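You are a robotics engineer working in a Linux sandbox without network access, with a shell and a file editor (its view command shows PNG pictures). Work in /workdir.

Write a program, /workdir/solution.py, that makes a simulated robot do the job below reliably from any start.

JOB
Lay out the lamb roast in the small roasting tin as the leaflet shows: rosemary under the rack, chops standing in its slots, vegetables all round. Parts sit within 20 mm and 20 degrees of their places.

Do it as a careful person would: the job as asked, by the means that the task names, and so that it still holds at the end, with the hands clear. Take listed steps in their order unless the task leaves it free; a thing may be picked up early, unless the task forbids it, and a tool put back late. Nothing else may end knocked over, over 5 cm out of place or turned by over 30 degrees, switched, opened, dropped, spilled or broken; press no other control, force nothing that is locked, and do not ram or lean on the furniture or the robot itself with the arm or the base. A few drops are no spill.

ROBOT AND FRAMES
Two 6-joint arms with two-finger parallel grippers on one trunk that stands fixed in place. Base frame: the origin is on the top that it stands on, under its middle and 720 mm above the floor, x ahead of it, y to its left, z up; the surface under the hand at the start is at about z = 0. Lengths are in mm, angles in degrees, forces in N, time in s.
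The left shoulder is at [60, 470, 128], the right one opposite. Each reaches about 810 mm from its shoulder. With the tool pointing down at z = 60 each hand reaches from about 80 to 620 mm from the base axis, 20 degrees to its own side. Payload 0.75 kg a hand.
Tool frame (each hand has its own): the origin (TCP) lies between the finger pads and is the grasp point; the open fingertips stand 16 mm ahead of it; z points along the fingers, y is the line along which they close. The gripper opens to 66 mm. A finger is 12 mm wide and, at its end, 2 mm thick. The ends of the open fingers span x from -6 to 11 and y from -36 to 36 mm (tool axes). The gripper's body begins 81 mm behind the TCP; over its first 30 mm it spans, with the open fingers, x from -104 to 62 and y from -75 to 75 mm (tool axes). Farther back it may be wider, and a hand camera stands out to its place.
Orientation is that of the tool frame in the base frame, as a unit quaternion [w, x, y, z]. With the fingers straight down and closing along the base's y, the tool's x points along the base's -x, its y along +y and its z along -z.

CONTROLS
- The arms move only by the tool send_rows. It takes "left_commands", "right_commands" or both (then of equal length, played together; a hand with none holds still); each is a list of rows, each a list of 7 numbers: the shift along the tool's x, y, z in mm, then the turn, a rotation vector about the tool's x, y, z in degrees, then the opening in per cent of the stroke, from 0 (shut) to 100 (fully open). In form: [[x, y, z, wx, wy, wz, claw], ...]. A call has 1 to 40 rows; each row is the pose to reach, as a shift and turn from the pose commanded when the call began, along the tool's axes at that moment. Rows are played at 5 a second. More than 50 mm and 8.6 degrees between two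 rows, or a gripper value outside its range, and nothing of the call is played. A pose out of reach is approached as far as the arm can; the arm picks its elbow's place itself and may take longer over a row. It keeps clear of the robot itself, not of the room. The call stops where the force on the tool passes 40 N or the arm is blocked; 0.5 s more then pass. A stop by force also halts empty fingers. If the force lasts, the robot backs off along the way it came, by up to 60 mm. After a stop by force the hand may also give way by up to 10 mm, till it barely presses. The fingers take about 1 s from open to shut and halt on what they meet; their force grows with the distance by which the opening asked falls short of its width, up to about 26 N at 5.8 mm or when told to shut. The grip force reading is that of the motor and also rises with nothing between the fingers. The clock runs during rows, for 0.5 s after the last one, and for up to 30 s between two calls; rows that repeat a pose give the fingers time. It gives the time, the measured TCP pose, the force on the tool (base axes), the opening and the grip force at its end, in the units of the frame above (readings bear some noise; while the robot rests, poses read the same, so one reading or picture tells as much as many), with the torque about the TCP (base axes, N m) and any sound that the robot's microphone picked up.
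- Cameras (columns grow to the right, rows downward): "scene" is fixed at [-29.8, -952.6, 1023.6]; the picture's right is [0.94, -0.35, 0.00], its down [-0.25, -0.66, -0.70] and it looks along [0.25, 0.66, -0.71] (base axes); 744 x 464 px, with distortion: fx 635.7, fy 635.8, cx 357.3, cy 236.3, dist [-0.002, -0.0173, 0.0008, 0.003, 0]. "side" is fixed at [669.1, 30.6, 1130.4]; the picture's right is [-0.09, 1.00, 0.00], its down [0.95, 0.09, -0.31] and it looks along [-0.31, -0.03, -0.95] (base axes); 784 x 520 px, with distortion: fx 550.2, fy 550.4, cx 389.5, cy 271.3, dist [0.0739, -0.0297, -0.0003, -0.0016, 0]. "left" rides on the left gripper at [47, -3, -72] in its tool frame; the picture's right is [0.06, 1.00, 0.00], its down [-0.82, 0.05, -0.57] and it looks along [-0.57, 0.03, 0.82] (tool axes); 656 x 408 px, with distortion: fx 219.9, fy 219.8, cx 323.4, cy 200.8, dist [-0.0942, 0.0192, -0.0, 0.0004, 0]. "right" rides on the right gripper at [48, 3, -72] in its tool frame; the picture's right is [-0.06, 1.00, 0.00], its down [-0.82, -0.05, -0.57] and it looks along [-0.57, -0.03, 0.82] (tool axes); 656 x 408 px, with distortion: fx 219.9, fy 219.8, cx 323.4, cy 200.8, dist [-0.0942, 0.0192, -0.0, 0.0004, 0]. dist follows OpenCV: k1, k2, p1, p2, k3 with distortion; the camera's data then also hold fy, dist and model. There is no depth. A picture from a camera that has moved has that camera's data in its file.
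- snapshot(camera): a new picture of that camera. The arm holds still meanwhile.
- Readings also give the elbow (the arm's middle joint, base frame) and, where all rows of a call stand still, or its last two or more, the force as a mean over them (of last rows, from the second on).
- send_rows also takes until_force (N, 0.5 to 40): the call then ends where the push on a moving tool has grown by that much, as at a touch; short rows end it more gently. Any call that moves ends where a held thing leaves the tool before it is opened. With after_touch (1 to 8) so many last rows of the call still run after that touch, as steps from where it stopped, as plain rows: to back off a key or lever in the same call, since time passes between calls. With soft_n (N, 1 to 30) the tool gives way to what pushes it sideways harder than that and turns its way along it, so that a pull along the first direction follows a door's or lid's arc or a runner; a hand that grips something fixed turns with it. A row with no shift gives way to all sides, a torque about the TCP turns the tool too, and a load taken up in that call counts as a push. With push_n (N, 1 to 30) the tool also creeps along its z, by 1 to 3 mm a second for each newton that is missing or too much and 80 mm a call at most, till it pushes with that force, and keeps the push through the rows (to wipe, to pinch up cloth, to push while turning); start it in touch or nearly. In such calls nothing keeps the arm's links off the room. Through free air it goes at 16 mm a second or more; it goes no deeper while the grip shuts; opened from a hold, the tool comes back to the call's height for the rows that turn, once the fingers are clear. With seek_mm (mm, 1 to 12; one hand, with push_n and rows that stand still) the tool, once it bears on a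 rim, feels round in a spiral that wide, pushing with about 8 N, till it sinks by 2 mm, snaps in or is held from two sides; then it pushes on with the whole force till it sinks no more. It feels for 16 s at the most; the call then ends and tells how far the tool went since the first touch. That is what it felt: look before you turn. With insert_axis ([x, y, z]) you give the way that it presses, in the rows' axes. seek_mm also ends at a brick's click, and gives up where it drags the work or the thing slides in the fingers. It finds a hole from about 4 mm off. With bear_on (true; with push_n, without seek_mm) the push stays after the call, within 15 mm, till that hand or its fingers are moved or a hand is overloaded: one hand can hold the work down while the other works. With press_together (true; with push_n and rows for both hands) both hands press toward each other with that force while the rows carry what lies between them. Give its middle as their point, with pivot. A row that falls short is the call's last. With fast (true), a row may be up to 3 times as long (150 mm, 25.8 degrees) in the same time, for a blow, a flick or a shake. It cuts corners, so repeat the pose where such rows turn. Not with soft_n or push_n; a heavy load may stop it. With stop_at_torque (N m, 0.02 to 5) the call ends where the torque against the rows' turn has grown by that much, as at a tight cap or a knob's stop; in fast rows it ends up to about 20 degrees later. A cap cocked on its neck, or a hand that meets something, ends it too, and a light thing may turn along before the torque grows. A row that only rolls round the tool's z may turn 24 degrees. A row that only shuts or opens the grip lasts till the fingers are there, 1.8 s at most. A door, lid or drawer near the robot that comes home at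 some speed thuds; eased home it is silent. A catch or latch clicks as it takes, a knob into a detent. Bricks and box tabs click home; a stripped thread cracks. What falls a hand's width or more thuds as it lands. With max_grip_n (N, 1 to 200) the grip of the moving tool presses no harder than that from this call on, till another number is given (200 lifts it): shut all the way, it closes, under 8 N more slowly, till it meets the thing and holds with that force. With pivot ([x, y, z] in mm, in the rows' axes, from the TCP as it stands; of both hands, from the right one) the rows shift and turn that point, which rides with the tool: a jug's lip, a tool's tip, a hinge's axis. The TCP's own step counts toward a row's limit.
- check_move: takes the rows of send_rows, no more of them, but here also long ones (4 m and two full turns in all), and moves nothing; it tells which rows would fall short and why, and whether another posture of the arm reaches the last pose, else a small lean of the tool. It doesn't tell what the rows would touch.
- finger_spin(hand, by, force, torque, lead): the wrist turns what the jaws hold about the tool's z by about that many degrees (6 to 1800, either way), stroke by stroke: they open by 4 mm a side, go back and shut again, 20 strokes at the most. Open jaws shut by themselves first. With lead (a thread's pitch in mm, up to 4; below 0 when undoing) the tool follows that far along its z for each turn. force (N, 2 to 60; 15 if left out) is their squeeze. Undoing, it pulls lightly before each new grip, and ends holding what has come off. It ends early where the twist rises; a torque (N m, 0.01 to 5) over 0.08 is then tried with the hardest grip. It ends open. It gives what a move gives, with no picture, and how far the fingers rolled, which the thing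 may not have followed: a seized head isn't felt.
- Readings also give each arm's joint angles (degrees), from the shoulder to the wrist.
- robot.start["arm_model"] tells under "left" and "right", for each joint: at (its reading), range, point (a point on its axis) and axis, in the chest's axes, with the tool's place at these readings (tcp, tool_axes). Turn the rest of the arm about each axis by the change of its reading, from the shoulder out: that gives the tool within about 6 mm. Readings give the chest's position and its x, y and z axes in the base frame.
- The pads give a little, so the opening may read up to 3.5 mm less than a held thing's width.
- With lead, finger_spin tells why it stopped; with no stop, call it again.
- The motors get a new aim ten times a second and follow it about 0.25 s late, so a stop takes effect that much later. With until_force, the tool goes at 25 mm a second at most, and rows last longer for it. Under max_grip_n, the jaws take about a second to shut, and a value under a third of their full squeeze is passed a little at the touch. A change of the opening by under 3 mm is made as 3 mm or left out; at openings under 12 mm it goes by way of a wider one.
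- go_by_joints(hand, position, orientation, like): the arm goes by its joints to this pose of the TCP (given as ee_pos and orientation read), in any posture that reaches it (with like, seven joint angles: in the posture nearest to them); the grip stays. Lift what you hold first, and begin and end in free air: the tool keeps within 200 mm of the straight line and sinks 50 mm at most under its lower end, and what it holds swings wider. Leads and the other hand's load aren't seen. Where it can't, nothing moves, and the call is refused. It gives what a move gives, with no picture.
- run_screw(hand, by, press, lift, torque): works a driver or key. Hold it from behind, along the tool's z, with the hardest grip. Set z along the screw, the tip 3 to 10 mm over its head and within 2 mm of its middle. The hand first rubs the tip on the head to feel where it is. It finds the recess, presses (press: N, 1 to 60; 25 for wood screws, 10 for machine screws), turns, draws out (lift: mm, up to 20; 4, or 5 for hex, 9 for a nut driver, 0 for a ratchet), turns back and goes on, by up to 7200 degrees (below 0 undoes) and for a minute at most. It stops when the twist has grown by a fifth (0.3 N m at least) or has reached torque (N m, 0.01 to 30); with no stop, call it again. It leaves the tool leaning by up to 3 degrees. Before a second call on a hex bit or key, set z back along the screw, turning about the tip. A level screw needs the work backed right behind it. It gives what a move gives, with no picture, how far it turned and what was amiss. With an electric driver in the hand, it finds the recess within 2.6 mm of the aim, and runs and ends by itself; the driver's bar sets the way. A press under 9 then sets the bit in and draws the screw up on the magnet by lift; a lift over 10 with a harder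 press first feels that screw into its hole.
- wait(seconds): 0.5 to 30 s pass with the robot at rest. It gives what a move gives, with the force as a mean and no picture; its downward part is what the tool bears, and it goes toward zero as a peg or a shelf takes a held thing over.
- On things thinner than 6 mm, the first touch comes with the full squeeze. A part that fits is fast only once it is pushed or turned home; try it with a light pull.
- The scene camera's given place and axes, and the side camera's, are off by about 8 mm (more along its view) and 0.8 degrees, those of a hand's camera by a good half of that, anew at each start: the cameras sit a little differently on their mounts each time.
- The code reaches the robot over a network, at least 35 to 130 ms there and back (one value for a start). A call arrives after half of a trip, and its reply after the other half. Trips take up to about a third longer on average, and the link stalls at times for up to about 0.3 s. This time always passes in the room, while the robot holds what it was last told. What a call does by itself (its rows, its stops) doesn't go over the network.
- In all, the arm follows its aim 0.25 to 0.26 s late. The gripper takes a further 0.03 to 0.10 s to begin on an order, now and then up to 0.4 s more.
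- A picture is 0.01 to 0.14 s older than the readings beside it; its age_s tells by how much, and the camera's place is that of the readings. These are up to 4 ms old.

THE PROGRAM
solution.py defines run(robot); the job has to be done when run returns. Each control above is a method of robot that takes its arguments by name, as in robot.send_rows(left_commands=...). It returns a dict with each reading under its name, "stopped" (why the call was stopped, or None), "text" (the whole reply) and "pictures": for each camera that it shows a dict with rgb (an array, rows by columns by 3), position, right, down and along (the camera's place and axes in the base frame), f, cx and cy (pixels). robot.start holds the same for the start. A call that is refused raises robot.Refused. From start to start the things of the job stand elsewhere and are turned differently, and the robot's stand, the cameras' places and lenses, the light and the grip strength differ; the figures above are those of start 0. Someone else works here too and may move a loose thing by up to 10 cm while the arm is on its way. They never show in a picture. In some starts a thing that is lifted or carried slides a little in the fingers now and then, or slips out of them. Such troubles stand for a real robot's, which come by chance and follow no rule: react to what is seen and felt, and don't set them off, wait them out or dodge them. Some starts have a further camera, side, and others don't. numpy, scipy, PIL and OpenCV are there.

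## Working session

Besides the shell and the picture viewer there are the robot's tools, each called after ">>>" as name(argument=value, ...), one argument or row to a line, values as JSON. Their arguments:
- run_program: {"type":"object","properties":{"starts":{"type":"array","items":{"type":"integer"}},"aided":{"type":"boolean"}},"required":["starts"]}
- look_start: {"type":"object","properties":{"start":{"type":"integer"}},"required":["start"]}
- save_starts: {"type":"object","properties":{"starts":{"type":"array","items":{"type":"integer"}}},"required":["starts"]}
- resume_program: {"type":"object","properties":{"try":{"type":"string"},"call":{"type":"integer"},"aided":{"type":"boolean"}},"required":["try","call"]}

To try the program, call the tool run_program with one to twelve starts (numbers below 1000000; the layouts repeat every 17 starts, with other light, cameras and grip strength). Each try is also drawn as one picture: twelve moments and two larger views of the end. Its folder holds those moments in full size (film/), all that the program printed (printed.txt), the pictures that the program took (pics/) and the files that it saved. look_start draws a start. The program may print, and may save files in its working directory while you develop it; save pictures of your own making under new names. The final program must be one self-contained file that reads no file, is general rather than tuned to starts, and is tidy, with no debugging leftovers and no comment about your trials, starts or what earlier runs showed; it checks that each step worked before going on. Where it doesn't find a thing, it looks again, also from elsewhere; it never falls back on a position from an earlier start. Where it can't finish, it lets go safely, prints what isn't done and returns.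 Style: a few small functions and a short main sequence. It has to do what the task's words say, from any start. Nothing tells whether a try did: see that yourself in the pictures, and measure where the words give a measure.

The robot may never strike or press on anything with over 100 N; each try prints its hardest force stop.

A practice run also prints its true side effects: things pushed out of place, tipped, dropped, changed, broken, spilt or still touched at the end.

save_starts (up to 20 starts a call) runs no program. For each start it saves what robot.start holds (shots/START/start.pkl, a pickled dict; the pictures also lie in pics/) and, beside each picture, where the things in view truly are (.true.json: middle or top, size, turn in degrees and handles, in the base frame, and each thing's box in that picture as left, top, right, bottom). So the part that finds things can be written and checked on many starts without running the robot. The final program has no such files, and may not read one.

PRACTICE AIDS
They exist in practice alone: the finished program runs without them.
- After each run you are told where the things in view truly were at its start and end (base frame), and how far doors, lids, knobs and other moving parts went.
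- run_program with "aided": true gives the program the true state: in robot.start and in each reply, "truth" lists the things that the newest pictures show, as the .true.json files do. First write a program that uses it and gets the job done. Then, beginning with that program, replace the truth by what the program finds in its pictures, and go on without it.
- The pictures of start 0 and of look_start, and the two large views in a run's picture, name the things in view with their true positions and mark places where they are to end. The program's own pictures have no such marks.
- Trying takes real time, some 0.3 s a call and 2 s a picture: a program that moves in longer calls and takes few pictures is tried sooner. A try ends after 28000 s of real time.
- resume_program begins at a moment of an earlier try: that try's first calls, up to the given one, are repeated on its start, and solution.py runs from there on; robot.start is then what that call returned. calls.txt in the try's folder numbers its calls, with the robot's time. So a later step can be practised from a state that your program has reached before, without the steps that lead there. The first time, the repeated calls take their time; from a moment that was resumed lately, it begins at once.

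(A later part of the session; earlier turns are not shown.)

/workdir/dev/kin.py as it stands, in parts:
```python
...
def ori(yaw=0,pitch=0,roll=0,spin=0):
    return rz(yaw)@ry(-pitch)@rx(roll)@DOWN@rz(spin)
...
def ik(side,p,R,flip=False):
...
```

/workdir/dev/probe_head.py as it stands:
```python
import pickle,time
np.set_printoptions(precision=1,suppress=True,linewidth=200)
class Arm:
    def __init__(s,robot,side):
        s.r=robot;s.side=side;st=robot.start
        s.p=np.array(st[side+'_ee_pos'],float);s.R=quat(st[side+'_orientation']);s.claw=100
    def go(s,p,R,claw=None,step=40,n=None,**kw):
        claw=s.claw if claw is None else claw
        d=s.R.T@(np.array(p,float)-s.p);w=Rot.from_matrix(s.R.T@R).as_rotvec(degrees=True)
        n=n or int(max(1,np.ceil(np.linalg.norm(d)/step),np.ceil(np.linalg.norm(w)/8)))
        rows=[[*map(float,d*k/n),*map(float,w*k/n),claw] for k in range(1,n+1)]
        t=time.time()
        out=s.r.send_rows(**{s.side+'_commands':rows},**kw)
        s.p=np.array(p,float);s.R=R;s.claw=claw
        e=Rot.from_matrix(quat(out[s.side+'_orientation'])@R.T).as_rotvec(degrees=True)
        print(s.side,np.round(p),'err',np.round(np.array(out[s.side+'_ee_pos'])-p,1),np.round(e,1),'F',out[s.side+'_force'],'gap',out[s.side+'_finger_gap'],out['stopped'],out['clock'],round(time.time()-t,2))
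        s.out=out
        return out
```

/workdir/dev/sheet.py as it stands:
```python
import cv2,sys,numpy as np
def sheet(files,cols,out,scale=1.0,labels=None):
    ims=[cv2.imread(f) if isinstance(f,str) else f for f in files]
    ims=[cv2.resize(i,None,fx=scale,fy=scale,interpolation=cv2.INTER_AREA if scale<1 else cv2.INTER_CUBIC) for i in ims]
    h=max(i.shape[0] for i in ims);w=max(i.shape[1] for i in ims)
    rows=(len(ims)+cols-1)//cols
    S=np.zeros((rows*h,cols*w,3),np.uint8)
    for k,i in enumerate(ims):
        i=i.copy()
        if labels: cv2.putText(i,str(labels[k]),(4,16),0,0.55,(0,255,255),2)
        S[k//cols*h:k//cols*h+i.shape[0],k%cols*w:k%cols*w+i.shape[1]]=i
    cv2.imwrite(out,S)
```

```bash
cd /workdir; ls runs/004_start0 runs/004_start0/pics runs/004_start0/film; head -c 2500 runs/004_start0/printed.txt; head -20 runs/004_start0/calls.txt | cut -c1-200; python3 -c "
import sys,glob; sys.path.insert(0,'dev')
from sheet import *
fs=sorted(glob.glob('runs/004_start0/pics/*left.png')+glob.glob('runs/004_start0/pics/*right.png'))
fs=[f for f in fs if '000' not in f]
sheet([cv2.imread(f)[::-1,::-1] for f in fs],3,'view/a.png',1,[f[-13:] for f in fs])
"
```

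```text
runs/004_start0:
calls.txt
film
film.png
log.pkl
pics
printed.txt
solution.py

runs/004_start0/film:
00_0s.png
01_5s.png
02_5s.png
03_12s.png
04_12s.png
05_18s.png
06_18s.png
07_24s.png
08_24s.png
09_29s.png
10_29s.png
11_29s.png

runs/004_start0/pics:
000_left.json
000_left.png
000_right.json
000_right.png
000_scene.json
000_scene.png
000_side.json
000_side.png
003_left.json
003_left.png
006_left.json
006_left.png
008_left.json
008_left.png
010_left.json
010_left.png
012_left.json
012_left.png
014_left.json
014_left.png
018_left.json
018_left.png
020_left.json
020_left.png
025_right.json
025_right.png
027_right.json
027_right.png
030_right.json
030_right.png
032_right.json
032_right.png
035_scene.json
035_scene.png
036_side.json
036_side.png
right [ 300 -400  260] err [ 2.8  0.3 -1. ] [ 0.7 -0.1  0. ] F [5.9, 1.4, 3.3] gap 66.1 None 2.2 1.12
left [480 180 200] err [-4.   2.  -0.9] [-0.1  0.6  0.3] F [-6.5, 5.0, -2.9] gap 66.1 None 3.8 0.82
snap 0.66 ['stopped', 'text', 'taken', 'truth', 'pictures']
taken
clock: 3.8
left_ee_pos: [476.0, 182.0, 199.1]
left_orientation: [0.166, 0.168, 0.971, -0.031]
left_force: [-6.5, 5.0, -2.9]
left_ft_torque: [0.02, 0.15, 0.02]
left_finger_gap: 66.1
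left_grasp_force: 0.0
left_joint angles: [36.8, 16.5, 0.0, 75.6, -5.8, 69.3, 18.3]
left_elbow: [174.0, 385.0, 398.9]
right_ee_pos: [301.8, -400.2, 258.9]
right_orientation: [0.0, 0.0, 1.0, 0.006]
right_force: [4.9, 2.6, 2.4]
right_ft_torque: [0.01, -0.23, 0.0]
right_finger_gap: 66.1
right_grasp_force: 0.0
right_joint angles: [15.6, -20.2, 0.0, 104.7, 0.7, 95.3, 15.6]
right_elbow: [13.9, -483.0, 430.0]
left joints allow a turn about the tool's z of: [190.0, -150.0]
chest position: [0.0, 0.1, 128.0]
chest axes: [[1.0, 0.0, 0.0], [0.0, 1.0, 0.0], [0.0, 0.0, 1.0]]
left [590 130 130] err [-3.   1.  -1.5] [-0.3  0.6 -0.1] F [-11.9, 8.7, -2.7] gap 66.1 None 5.3 0.74
snap 0.67 ['stopped', 'text', 'taken', 'truth', 'pictures']
left [590 130 100] err [ 0.2 -1.   1.7] [-0.1  0.1  0.2] F [3.3, -3.0, 2.9] gap 66.1 None 6.4 0.54
snap 0.47 ['stopped', 'text', 'taken', 'truth', 'pictures']
left [640 130 190] err [ -1.   -0.5 -24.9] [ 0.9  2.5 -0.3] F [3.9, -2.2, -3.3] gap 66.1 None 7.8 0.65
snap 0.53 ['stopped', 'text', 'taken', 'truth', 'pictures']
left [640  50 190] err [-4.5 -2.1 -3.5] [ 0.2  1.  -0.4] F [-12.7, 8.5, -1.3] gap 66.1 None 8.8 0.61
snap 0.48 ['stopped', 'text', 'taken', 'truth', 'pictures']
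left [690 130 240] err [  3.6   0.6 -27.1] [0.7 2.4 0.3] F [1.7, -0.6, -4.8] gap 66.1 None 10.1 0.65
snap 0.48 ['stopped', 'text', 'taken', 'truth', 'pictures']
left [450 300 220] err [ 2.9 -4.2 -4.6] [-0.7  0.5 -0.1] F [7.9, -4.7, 2.0] gap 66.1 None 12.4 1.16
left [540 430 130] err [-3.5 -1.5 -2.2] [-1.   0.2  0. ] F [-9.9, 0.5, -1.7] gap 66.1 None 14.0 1.07
snap 0.5 ['stopped', 'text', 'taken', 'truth', 'pictures']
left [300 350 100] err [ 1.3 -1.  -1.3] [-0.5  0.3  0. ] F [6.2, -2.0, -0.3] gap 66.1 None 16.1 1.03
snap 0.52 ['stopped', 'text', 'taken', 'truth', 'pictures']
left [300 450 300] err [-1.5  0.6 -4.2] [-0.7  0.3  0.1] F [-2.6, -0.2, -4.6] gap 66.1 None 18.0 0.98
right [ 480 -200  200] err [-3.6 -2.5 -0.7] [ 0.3  1.  -0.3] F [-6.9, -4.5, -2.6] gap 66.1 None 20.0 1.28
right [ 590 -130  130] err [-2.7 -0.7  1.2] [-0.1 1 2.2 s send_rows
2 3.8 s send_rows
3 3.9 s snapshot
4 5.3 s send_rows
5 5.4 s snapshot
6 6.4 s send_rows
7 6.5 s snapshot
8 7.8 s send_rows
9 7.8 s snapshot
10 8.8 s send_rows
11 8.9 s snapshot
12 10.1 s send_rows
13 10.2 s snapshot
14 12.4 s send_rows
15 14.0 s send_rows
16 14.1 s snapshot
17 16.1 s send_rows
18 16.2 s snapshot
19 18.0 s send_rows
20 20.0 s send_rows
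```

View /workdir/view/a.png

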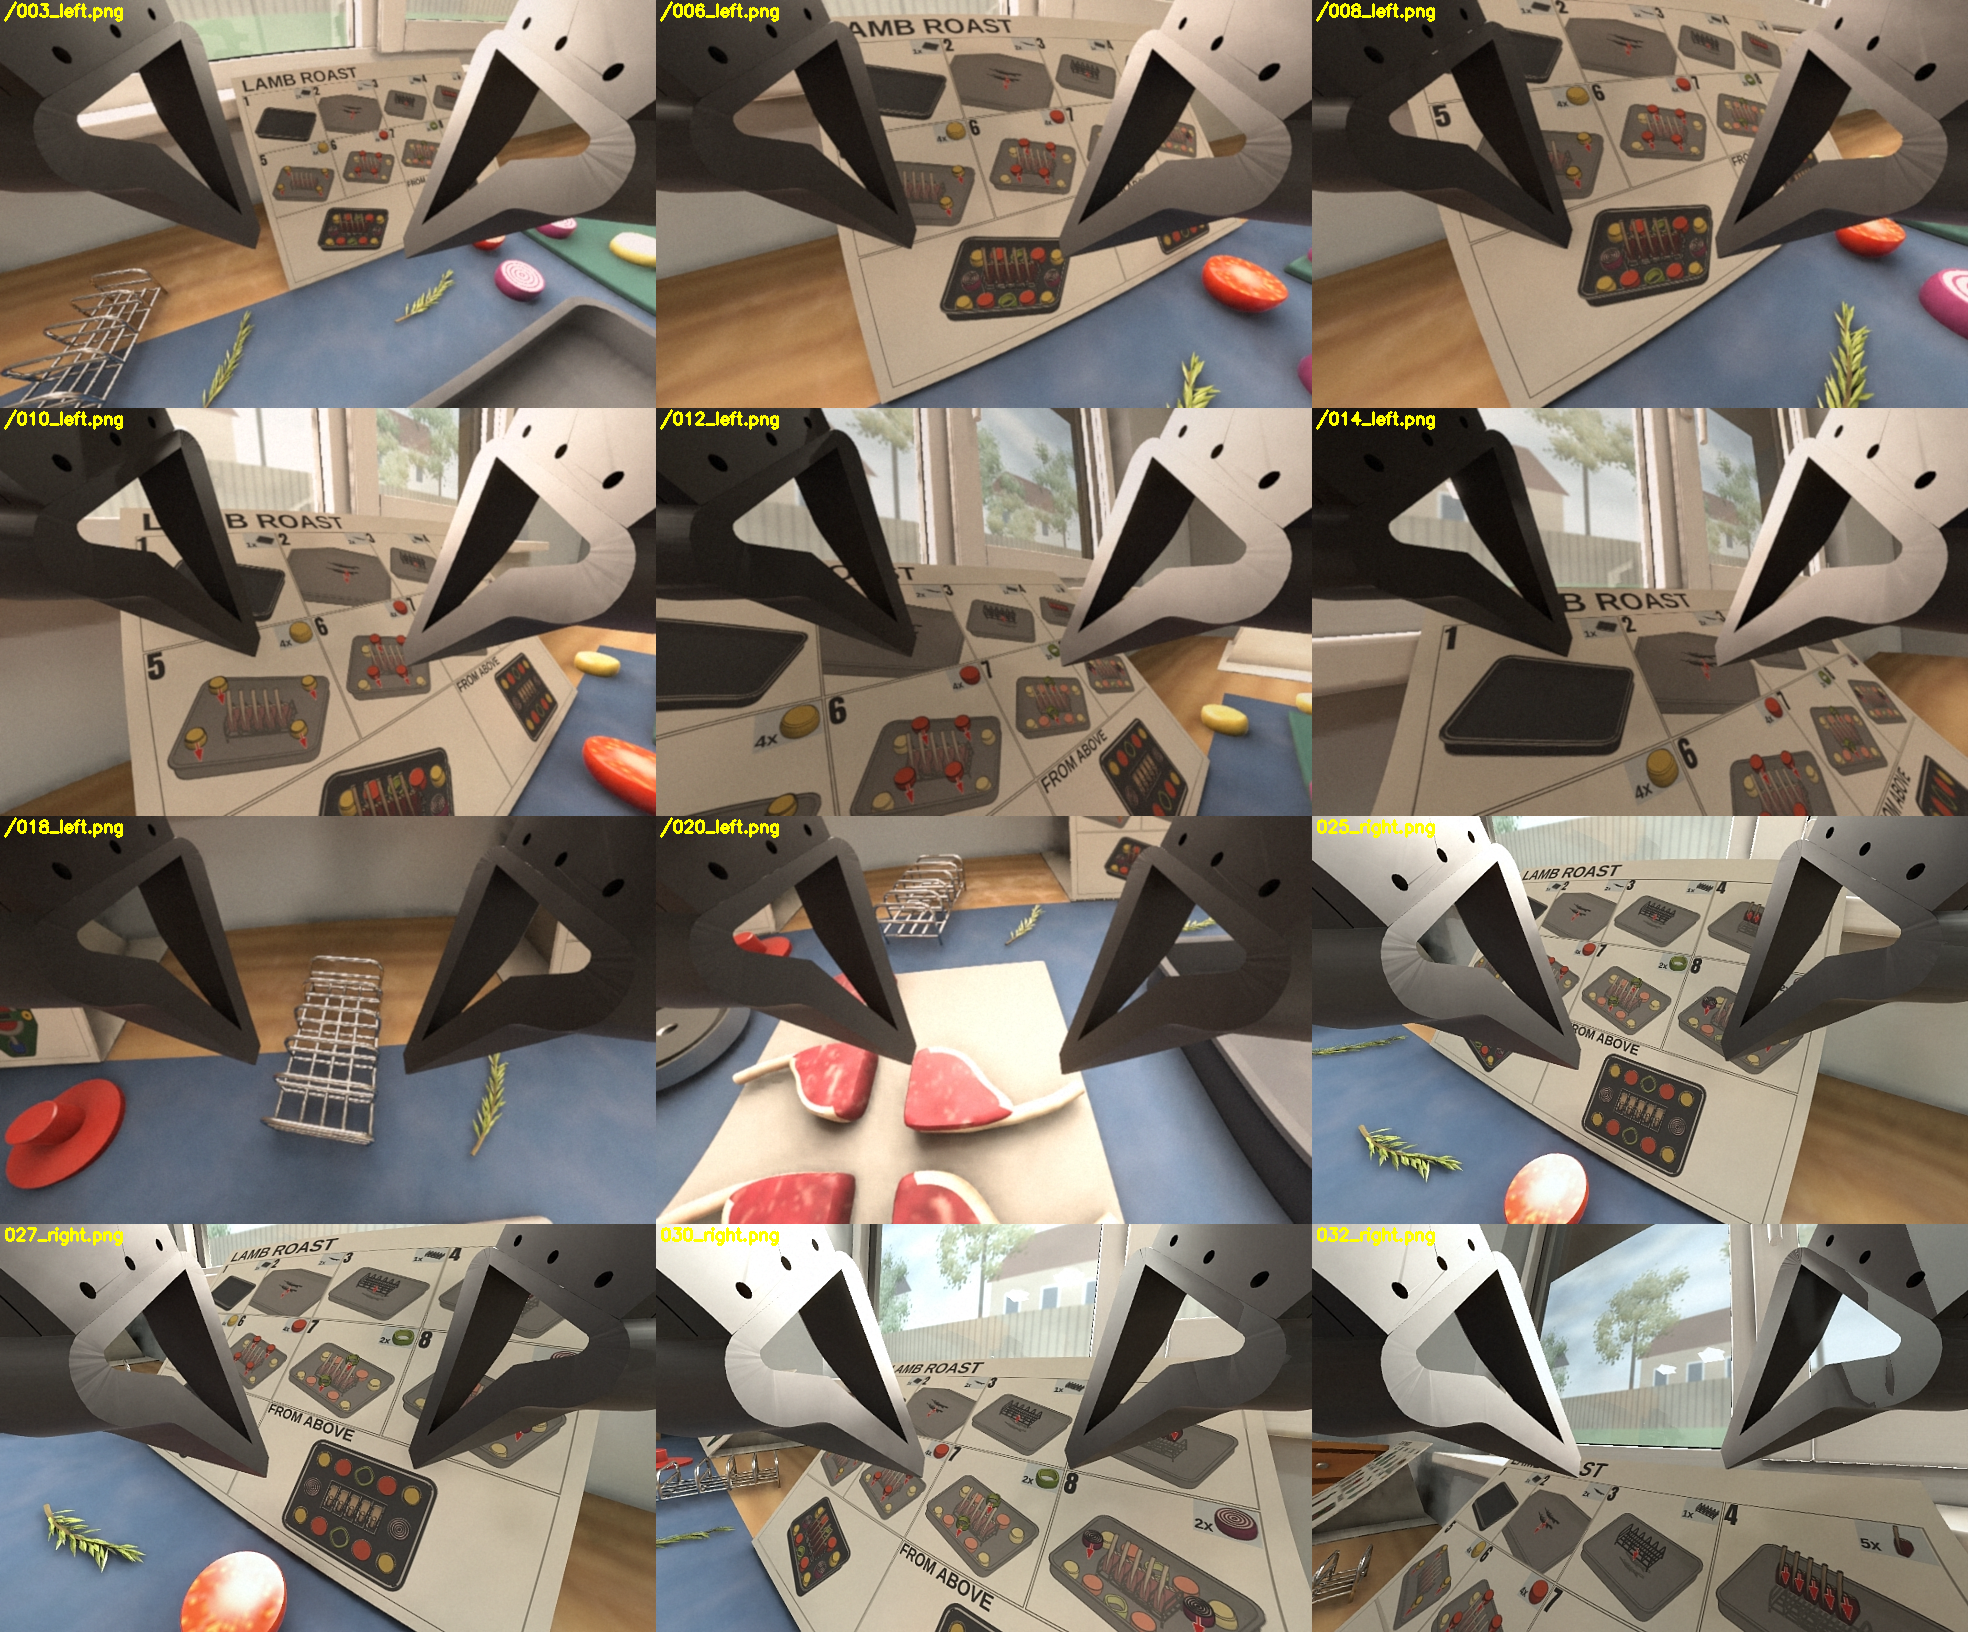

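View /workdir/runs/004_start0/film.png

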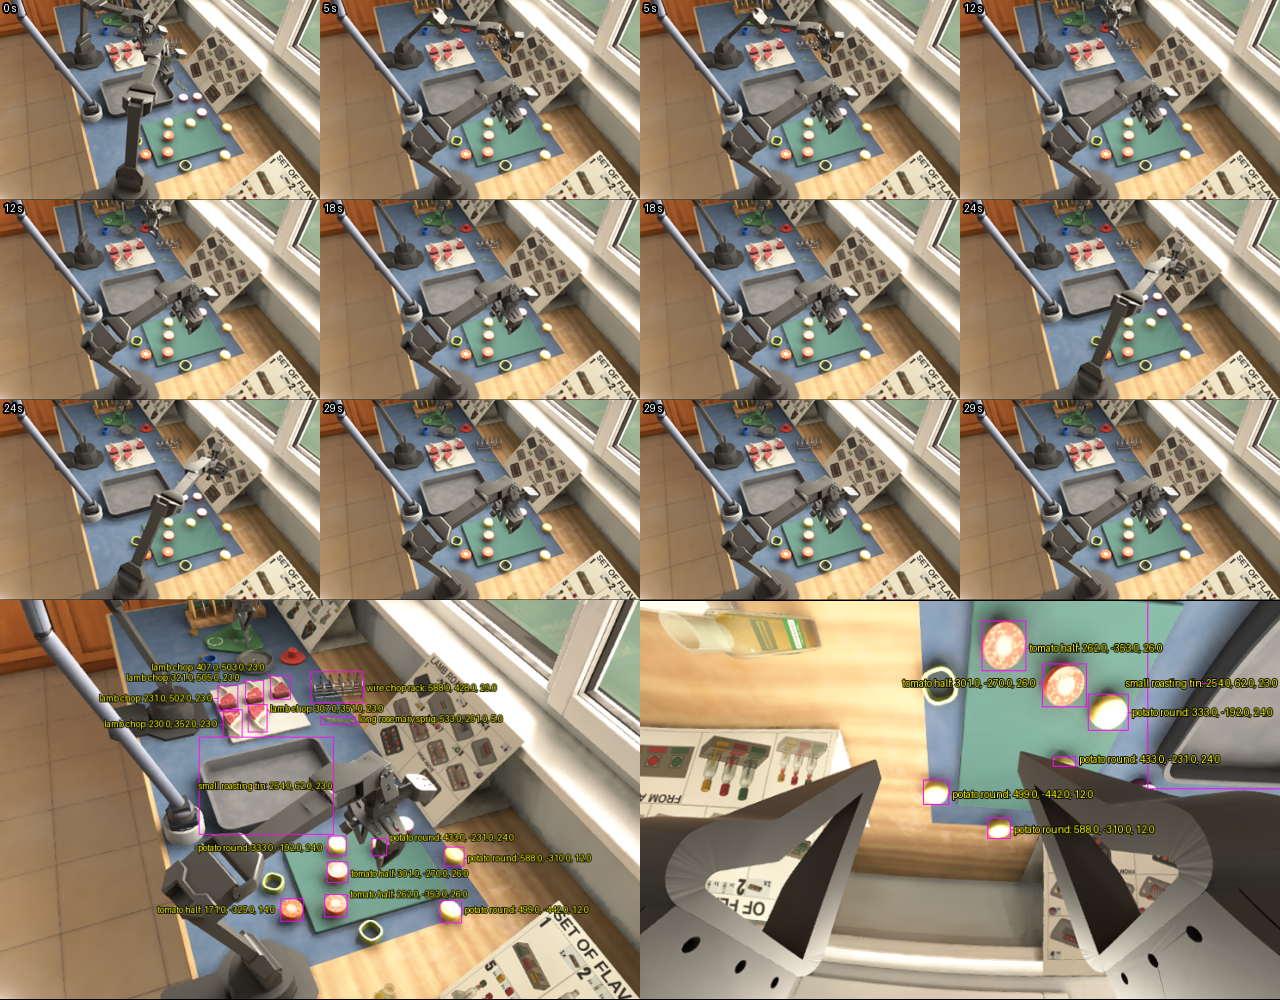

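```bash
cd /workdir; python3 -c "
import sys; sys.path.insert(0,'dev')
from kin import *
import cv2,json,numpy as np
np.set_printoptions(precision=1,suppress=True)
def ray(c,u,v):
    d=np.array(c['right'])*(u-c['cx'])/c['f']+np.array(c['down'])*(v-c['cy'])/c['f']+np.array(c['along']);return np.array(c['position']),d/np.linalg.norm(d)
c=json.load(open('shots/0/pics/000_scene.json'))
for u,v,y in((500,62,222),(607,168,-198),(505,265,-198)):
    o,d=ray(c,u,v);print(o+d*(y-o[1])/d[1])
"

```

```text
[777.1 222.  230.6]
[ 784.1 -198.   219.5]
[ 592.7 -198.     5.5]
```

```bash
cd /workdir; cat dev/kin.py dev/probe_head.py > solution.py; cat >> solution.py <<'E'
N=np.array([-0.766,0,0.643]);U=np.array([0.643,0,0.766])
def view(side,y,s,dist,yaw,pitch,dy=0):
    T=np.array([602,y,0.])+U*s
    R=ori(yaw,pitch)
    cam=T+N*dist+[0,dy,0]
    p=cam-R@[47,0,-72]
    tips=[(p+R@[0,k,16]-T)@N for k in(-36,36)]
    return p,R,tips
PLAN=[('left',115,48,118,-10,30,10),('left',115,55,118,-15,35,20),('left',65,215,115,-25,50,40),('left',65,205,115,-30,50,60),('left',170,135,115,-10,40,10),
('right',-92,48,118,20,30,-20),('right',-92,55,115,25,35,-30),('right',-92,45,125,15,40,-10),('right',-145,215,115,15,45,-10),('right',-145,205,115,20,45,-30),('right',-40,215,115,30,55,-50),('right',-145,135,115,15,40,-10),('right',-40,135,115,30,45,-40)]
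def run(robot):
    A={'left':Arm(robot,'left'),'right':Arm(robot,'right')}
    log=[]
    def snap(c,a):
        o=robot.snapshot(camera=c);log.append((a.out,o));return o
    A['right'].go([300,-400,260],ori())
    A['left'].go([480,180,200],ori(-20,20))
    last='left'
    for pl in PLAN:
        if pl[0]!=last:
            A['left'].go([480,200,260],ori(-20,30));A['left'].go([300,450,300],ori(0,0));A['right'].go([480,-200,200],ori(20,20));last=pl[0]
        p,R,t=view(*pl);a=A[pl[0]]
        a.go(p+N*30,R);a.go(p,R);snap(pl[0],a)
        o=robot.wait(seconds=1.0);print('after wait',np.array(o[pl[0]+'_ee_pos'])-p)
        a.go(p+N*30,R)
    pickle.dump(log,open('log.pkl','wb'))
E
python3 -c "
from solution import *
for pl in PLAN:
    p,R,t=view(*pl);print(pl,p,np.array(t),ik(pl[0],p,R))
"
```

```text
('left', 115, 48, 118, -10, 30, 10) [618.  111.7  73.8] [25.  15.4] [ 36.6  51.8   0.   41.9 -15.   59.8  31.1]
('left', 115, 55, 118, -15, 35, 20) [624.1 114.3  86. ] [30.3 16. ] [ 35.7  47.2   0.   50.1 -15.3  50.5  27.1]
('left', 65, 215, 115, -25, 50, 40) [729.5  68.9 228.4] [45.7 22.4] None
('left', 65, 205, 115, -30, 50, 60) [719.7  82.3 220.7] [50.8 23.3] None
('left', 170, 135, 115, -10, 40, 10) [681.7 165.7 152.4] [26.1 16.5] [ 29.7  51.6   0.   31.1 -14.5  59.8  22.7]
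('right', -92, 48, 118, 20, 30, -20) [614.6 -85.8  73.8] [13.7 32.6] [37.2 54.3  0.  37.1 -9.8 60.1 20. ]
('right', -92, 55, 115, 25, 35, -30) [621.6 -88.3  84.1] [12.6 35.9] [36.1 49.7  0.  45.8 -8.2 50.3 14.4]
('right', -92, 45, 125, 15, 40, -10) [614.7 -80.7  89.9] [25.5 39.8] [ 39.6  47.6   0.   50.7 -21.6  46.5  34.6]
('right', -145, 215, 115, 15, 45, -10) [ 733.4 -133.2  221. ] [18.6 32.9] None
('right', -145, 205, 115, 20, 45, -30) [ 724.8 -146.2  213.3] [18.2 37.1] None
('right', -40, 215, 115, 30, 55, -50) [726.6 -47.  235.8] [27.8 55.4] None
('right', -145, 135, 115, 15, 40, -10) [ 680.2 -133.7  152.4] [15.5 29.7] None
('right', -40, 135, 115, 30, 45, -40) [673.6 -37.9 159.7] [19.3 46.8] None
```

```bash
cd /workdir; python3 -c "
import sys,glob; sys.path.insert(0,'dev')
from sheet import *
sheet([f'shots/2/pics/000_{c}.png' for c in ('scene','side','left','right')],2,'view/a.png',1)
"
```

```text
(no output)
```

View /workdir/view/a.png

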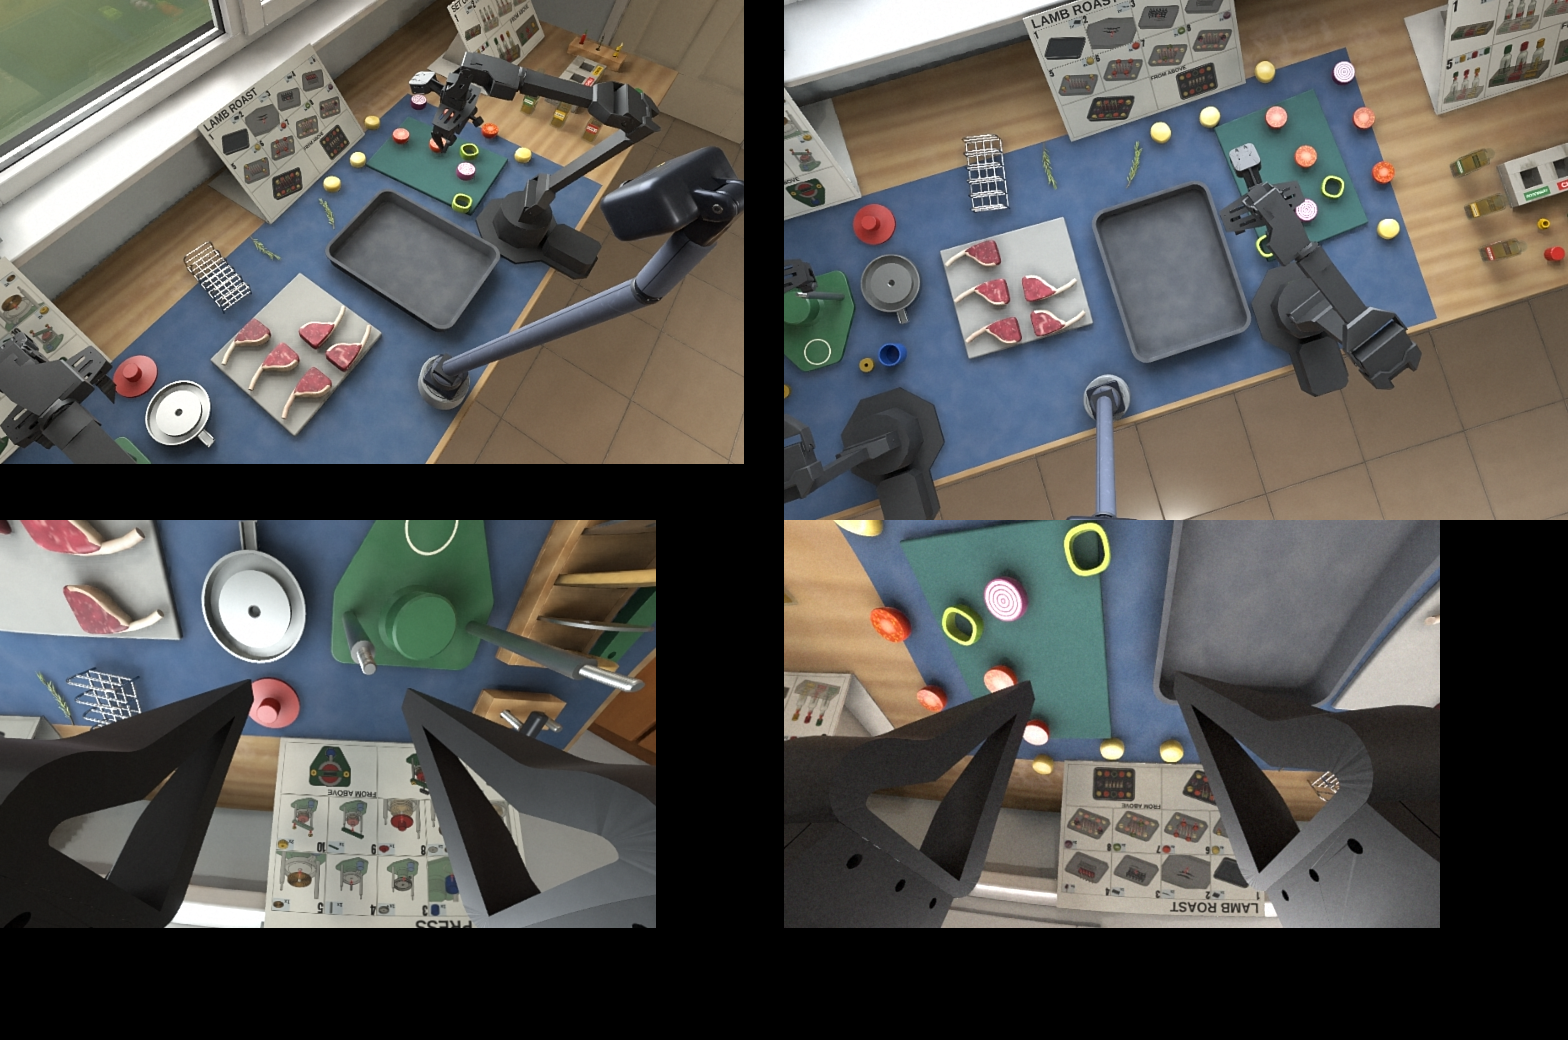

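```bash
cd /workdir; python3 -c "
import sys; sys.path.insert(0,'dev')
from kin import *
import cv2,json,numpy as np
np.set_printoptions(precision=1,suppress=True)
def ray(c,u,v):
    d=np.array(c['right'])*(u-c['cx'])/c['f']+np.array(c['down'])*(v-c['cy'])/c['f']+np.array(c['along']);return np.array(c['position']),d/np.linalg.norm(d)
for cam,px in (('side',((286,140),(459,83),(206,173),(376,131),(425,116))),('scene',((271,222),(366,135),(217,276),(332,182),(358,158)))):
  c=json.load(open(f'shots/2/pics/000_{cam}.json'))
  for (u,v),z in zip(px,(0,0,29,18,18)):
    o,d=ray(c,u,v);print(cam,o+d*(z-o[2])/d[2])
"

```

```text
side [598.9 -79.4   0. ]
side [ 605.7 -499.     0. ]
side [572.8 111.9  29. ]
side [ 551.5 -281.3   18. ]
side [ 550.8 -397.9   18. ]
scene [578.2 -96.9   0. ]
scene [ 573.8 -508.5    0. ]
scene [552.7 110.5  29. ]
scene [ 527.4 -288.7   18. ]
scene [ 525.1 -403.6   18. ]
```

```bash
cd /workdir; cat dev/kin.py dev/probe_head.py > solution.py; cat >> solution.py <<'E'
N=np.array([-0.766,0,0.643]);U=np.array([0.643,0,0.766])
def view(side,y,s,dist,yaw,pitch,dy=0):
    T=np.array([581,y-309,0.])+U*s
    R=ori(yaw,pitch)
    cam=T+N*dist+[0,dy,0]
    p=cam-R@[47,0,-72]
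    tips=[(p+R@[0,k,16]-T)@N for k in(-36,36)]
    return p,R,tips
PLAN=[('right',-92,48,112,0,30,0),('right',-92,55,112,0,35,5),('right',-92,45,120,0,25,-5),('right',115,48,115,10,30,-10),('right',115,52,115,15,35,-20),
('right',-145,135,112,0,35,0),('right',-40,135,112,0,35,0),('right',65,135,115,10,35,-10),
('right',-145,215,112,0,45,0),('right',-145,210,112,0,42,5),('right',-40,215,112,0,45,0),('right',65,215,112,10,48,-10),('right',65,208,115,15,48,-20)]
def run(robot):
    A={'left':Arm(robot,'left'),'right':Arm(robot,'right')}
    log=[]
    def snap(c,a):
        o=robot.snapshot(camera=c);log.append((a.out,o));return o
    A['right'].go([480,-400,200],ori(0,20))
    for pl in PLAN:
        p,R,t=view(*pl);a=A[pl[0]]
        a.go(p+N*30,R);a.go(p,R);snap(pl[0],a)
        a.go(p+N*30,R)
        o=robot.wait(seconds=1.0);print('after wait',np.array(o[pl[0]+'_ee_pos'])-a.p)
    pickle.dump(log,open('log.pkl','wb'))
E
python3 -c "
from solution import *
for pl in PLAN:
    p,R,t=view(*pl);print(pl,p,np.array(t),ik(pl[0],p,R))
"
```

```text
('right', -92, 48, 112, 0, 30, 0) [ 602.8 -401.    69.9] [13.2 13.2] [ 8.9 24.6  0.  91.7 -7.9 34.2 14.2]
('right', -92, 55, 112, 0, 35, 5) [ 610.4 -396.    82.1] [14.9 14.9] [  9.6  23.3   0.   93.3 -11.3  29.3  17.8]
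('right', -92, 45, 120, 0, 25, -5) [ 591.  -406.    66.2] [20.4 20.4] [ 8.2 24.7  0.  90.6 -5.3 40.1 11.5]
('right', 115, 48, 115, 10, 30, -10) [ 599.3 -190.7   71.9] [12.4 22. ] [ 30.7  36.4   0.   70.8 -14.4  45.3  28.4]
('right', 115, 52, 115, 15, 35, -20) [ 603.4 -193.3   81.8] [13.  27.3] [ 29.7  33.5   0.   76.  -13.9  37.3  23.3]
('right', -145, 135, 112, 0, 35, 0) [ 661.8 -454.   143.4] [14.9 14.9] [ 1.9 27.9  0.  73.3 -1.6 43.8  2.7]
('right', -40, 135, 112, 0, 35, 0) [ 661.8 -349.   143.4] [14.9 14.9] [ 13.9  31.    0.   68.1 -10.9  47.2  18.9]
('right', 65, 135, 115, 10, 35, -10) [ 658.3 -240.1  145.3] [14.1 23.7] [23.4 37.4  0.  56.7 -9.7 52.1 17. ]
('right', -145, 215, 112, 0, 45, 0) [ 717.6 -454.   219. ] [20.3 20.3] [ 1.8 33.9  0.  52.9 -1.7 48.2  2.4]
('right', -145, 210, 112, 0, 42, 5) [ 713.3 -449.   210.8] [18.3 18.3] [ 2.3 34.9  0.  51.4 -2.  51.8  2.9]
('right', -40, 215, 112, 0, 45, 0) [ 717.6 -349.   219. ] [20.3 20.3] [ 13.2  38.1   0.   45.6 -11.7  52.7  16.6]
('right', 65, 215, 112, 10, 48, -10) [ 717.1 -239.2  223.5] [18.8 28.4] [ 21.9  46.    0.   31.8 -10.7  55.3  14.1]
('right', 65, 208, 115, 15, 48, -20) [ 708.7 -242.   220. ] [20.8 35.1] [20.6 41.1  0.  41.5 -5.4 49.7  7.2]
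```

>>> run_program(
  starts=[2],
  aided=true,
)

```text
start 2: the program ran to its end; ended at 59 s after 66 calls; force stops 0; side effects: none; picture: runs/005_start2/film.png
truly, at the start (base frame, mm): small roasting tin middle [224.0, -218.0, 23.0], turned -180.0 degrees; long rosemary sprig middle [539.0, -25.0, 5.0], turned 177.0 degrees; long rosemary sprig middle [480.0, -211.0, 5.0], turned -31.0 degrees; wire chop rack middle [555.0, 109.0, 29.0], turned 170.0 degrees; lamb chop middle [208.0, 199.0, 23.0], turned -15.0 degrees; lamb chop middle [298.0, 198.0, 23.0], turned -17.0 degrees; lamb chop middle [383.0, 194.0, 23.0], turned -14.0 degrees; lamb chop middle [201.0, 49.0, 23.0], turned 165.0 degrees; lamb chop middle [278.0, 45.0, 23.0], turned 162.0 degrees; potato round middle [532.0, -408.0, 12.0], turned -177.0 degrees; potato round middle [593.0, -559.0, 12.0], turned -96.0 degrees; potato round middle [169.0, -712.0, 12.0], turned 167.0 degrees; potato round middle [532.0, -291.0, 12.0], turned 102.0 degrees; tomato half middle [422.0, -735.0, 14.0], turned -175.0 degrees; tomato half middle [292.0, -738.0, 14.0], turned -6.0 degrees; tomato half middle [377.0, -581.0, 26.0], turned -78.0 degrees
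truly, at the end (base frame, mm): small roasting tin middle [224.0, -218.0, 23.0], turned -180.0 degrees; long rosemary sprig middle [539.0, -25.0, 5.0], turned 177.0 degrees; long rosemary sprig middle [480.0, -211.0, 5.0], turned -31.0 degrees; wire chop rack middle [555.0, 109.0, 29.0], turned 170.0 degrees; lamb chop middle [208.0, 199.0, 23.0], turned -15.0 degrees; lamb chop middle [298.0, 198.0, 23.0], turned -17.0 degrees; lamb chop middle [383.0, 194.0, 23.0], turned -14.0 degrees; lamb chop middle [201.0, 49.0, 23.0], turned 165.0 degrees; lamb chop middle [278.0, 45.0, 23.0], turned 162.0 degrees; potato round middle [532.0, -408.0, 12.0], turned -177.0 degrees; potato round middle [593.0, -559.0, 12.0], turned -96.0 degrees; potato round middle [169.0, -712.0, 12.0], turned 167.0 degrees; potato round middle [532.0, -291.0, 12.0], turned 102.0 degrees; tomato half middle [422.0, -735.0, 14.0], turned -175.0 degrees; tomato half middle [292.0, -738.0, 14.0], turned -6.0 degrees; tomato half middle [377.0, -581.0, 26.0], turned -78.0 degrees
 [-3.   1.8 -3.1] [-0.2  0.6  0.3] F [-10.0, -3.7, -1.8] gap 65.9 None 29.6 0.86
right [ 662. -349.  143.] err [-2.9  0.  -4.2] [-0.3  0.9 -0.1] F [-10.4, -2.6, -2.1] gap 65.9 None 30.4 0.49
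right [ 639. -349.  163.] err [  3.2  -0.3 -13.4] [-0.2  1.3 -0.1] F [12.2, 3.4, 0.2] gap 65.9 None 31.2 0.5
after wait [  2.2  -0.4 -14.1]
right [ 635. -240.  165.] err [-3.7  1.3 -4. ] [-0.5  0.5 -0.1] F [-10.9, -5.1, -2.9] gap 65.9 None 33.9 0.76
right [ 658. -240.  145.] err [-3.9 -1.4 -4.1] [-0.5  0.9 -0.3] F [-11.5, -5.1, -1.4] gap 65.9 None 34.7 0.72
right [ 635. -240.  165.] err [  2.2   0.7 -15.5] [-0.4  1.4  0.1] F [13.4, 6.3, 1.4] gap 65.9 None 35.5 0.44
after wait [  1.    0.4 -16.4]
right [ 695. -454.  238.] err [  0.5  -3.2 -13.5] [ 0.   1.8 -0.4] F [-5.8, 0.0, -4.3] gap 65.9 None 38.8 1.03
right [ 718. -454.  219.] err [-1.2 -0.5 -4.5] [ 0.1  1.1 -0.2] F [-13.2, -0.9, -4.3] gap 65.9 None 39.5 0.46
right [ 695. -454.  238.] err [  4.7  -1.4 -15.2] [ 0.1  1.7 -0.2] F [15.1, 0.8, 3.0] gap 65.9 None 40.4 0.51
after wait [  4.1  -1.2 -15.8]
right [ 690. -449.  230.] err [  0.8  -0.6 -13.9] [-0.1  1.6 -0.1] F [-5.2, -0.2, -4.5] gap 65.9 None 42.9 0.54
right [ 713. -449.  211.] err [-1.1  0.8 -4.1] [ 0.   0.9 -0.1] F [-14.2, -1.2, -4.3] gap 65.9 None 43.6 0.44
right [ 690. -449.  230.] err [  5.6  -0.2 -14.3] [ 0.   1.4 -0.1] F [14.3, 1.3, 2.5] gap 65.9 None 44.4 0.51
after wait [  4.8  -0.2 -15. ]
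right [ 695. -349.  238.] err [-1.7  0.8 -5.2] [-0.   0.8  0.4] F [-11.9, -3.6, -3.8] gap 65.9 None 47.1 0.85
right [ 718. -349.  219.] err [-0.9 -0.4 -3.8] [-0.1  0.6 -0. ] F [-15.3, -3.7, -4.5] gap 65.9 None 47.9 0.43
right [ 695. -349.  238.] err [  3.9  -0.9 -17.8] [-0.5  1.9 -0.1] F [11.0, 1.9, 1.5] gap 65.9 None 48.9 0.52
after wait [  3.8  -0.8 -17.4]
right [ 694. -239.  243.] err [-2.   1.3 -4.3] [-0.3  0.8  0.1] F [-15.2, -6.1, -5.1] gap 65.9 None 51.6 0.64
right [ 717. -239.  223.] err [-0.1 -0.1 -1.1] [-0.4  0.4 -0.2] F [-16.3, -6.0, -4.8] gap 65.9 None 52.3 0.65
right [ 694. -239.  243.] err [  3.    1.3 -21. ] [-1.   1.9 -0. ] F [17.3, 7.8, 5.0] gap 65.9 None 53.1 0.49
after wait [  2.2   1.3 -20. ]
right [ 686. -242.  239.] err [  3.5   1.  -18.5] [-0.8  1.7 -0.2] F [16.3, 6.8, 4.4] gap 65.9 None 55.5 0.43
right [ 709. -242.  220.] err [-1.3 -0.2 -4.8] [-0.2  0.8 -0.1] F [-15.0, -5.8, -3.9] gap 65.9 None 56.2 0.43
right [ 686. -242.  239.] err [  4.    0.7 -17.7] [-0.6  1.7  0. ] F [16.3, 5.7, 4.0] gap 65.9 None 57.0 0.44
after wait [  3.5   1.  -18.5]
```

```bash
cd /workdir; cat > dev/leaf.py <<'E'
import sys,pickle; sys.path.insert(0,'dev')
from sheet import *
log=pickle.load(open('runs/005_start2/log.pkl','rb'))
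N=np.array([-0.766,0,0.643]);U=np.array([0.643,0,0.766])
def proj(c,P):
    M=np.array([c['right'],c['down'],c['along']]);q=(P-c['position'])@M.T
    x=q[...,0]/q[...,2];y=q[...,1]/q[...,2];k1,k2,p1,p2,k3=c['dist'];r=x*x+y*y;g=1+k1*r+k2*r*r
    return c['f']*(x*g+2*p1*x*y+p2*(r+2*x*x))+c['cx'],c['fy']*(y*g+p1*(r+2*y*y)+2*p2*x*y)+c['cy']
ys=[(-92,48)]*3+[(115,48)]*2+[(-145,135),(-40,135),(65,135),(-145,215),(-145,215),(-40,215),(65,215),(65,215)]
ims=[]
for (o,s),(y,h) in zip(log,ys):
    c=s['pictures']['right']
    a,b=np.meshgrid(np.arange(-65,65,.2),np.arange(-48,48,.2))
    P=np.array([581,y-309,0.])+U*(h-b)[...,None]+np.array([0,-1,0])*a[...,None]
    u,v=proj(c,P);im=cv2.remap(c['rgb'][...,::-1].copy(),u.astype('f4'),v.astype('f4'),cv2.INTER_CUBIC)
    im=np.clip((im/np.percentile(im,95))**0.75*240,0,255).astype('u1')
    ims.append(im)
sheet([ims[i] for i in (0,1,3,4,5,6)],3,'view/a.png');sheet([ims[i] for i in (7,8,9,10,11,12)],3,'view/b.png')
pickle.dump(ims,open('dev/leaf_ims.pkl','wb'))
E
python3 dev/leaf.py
```

```text
(no output)
```

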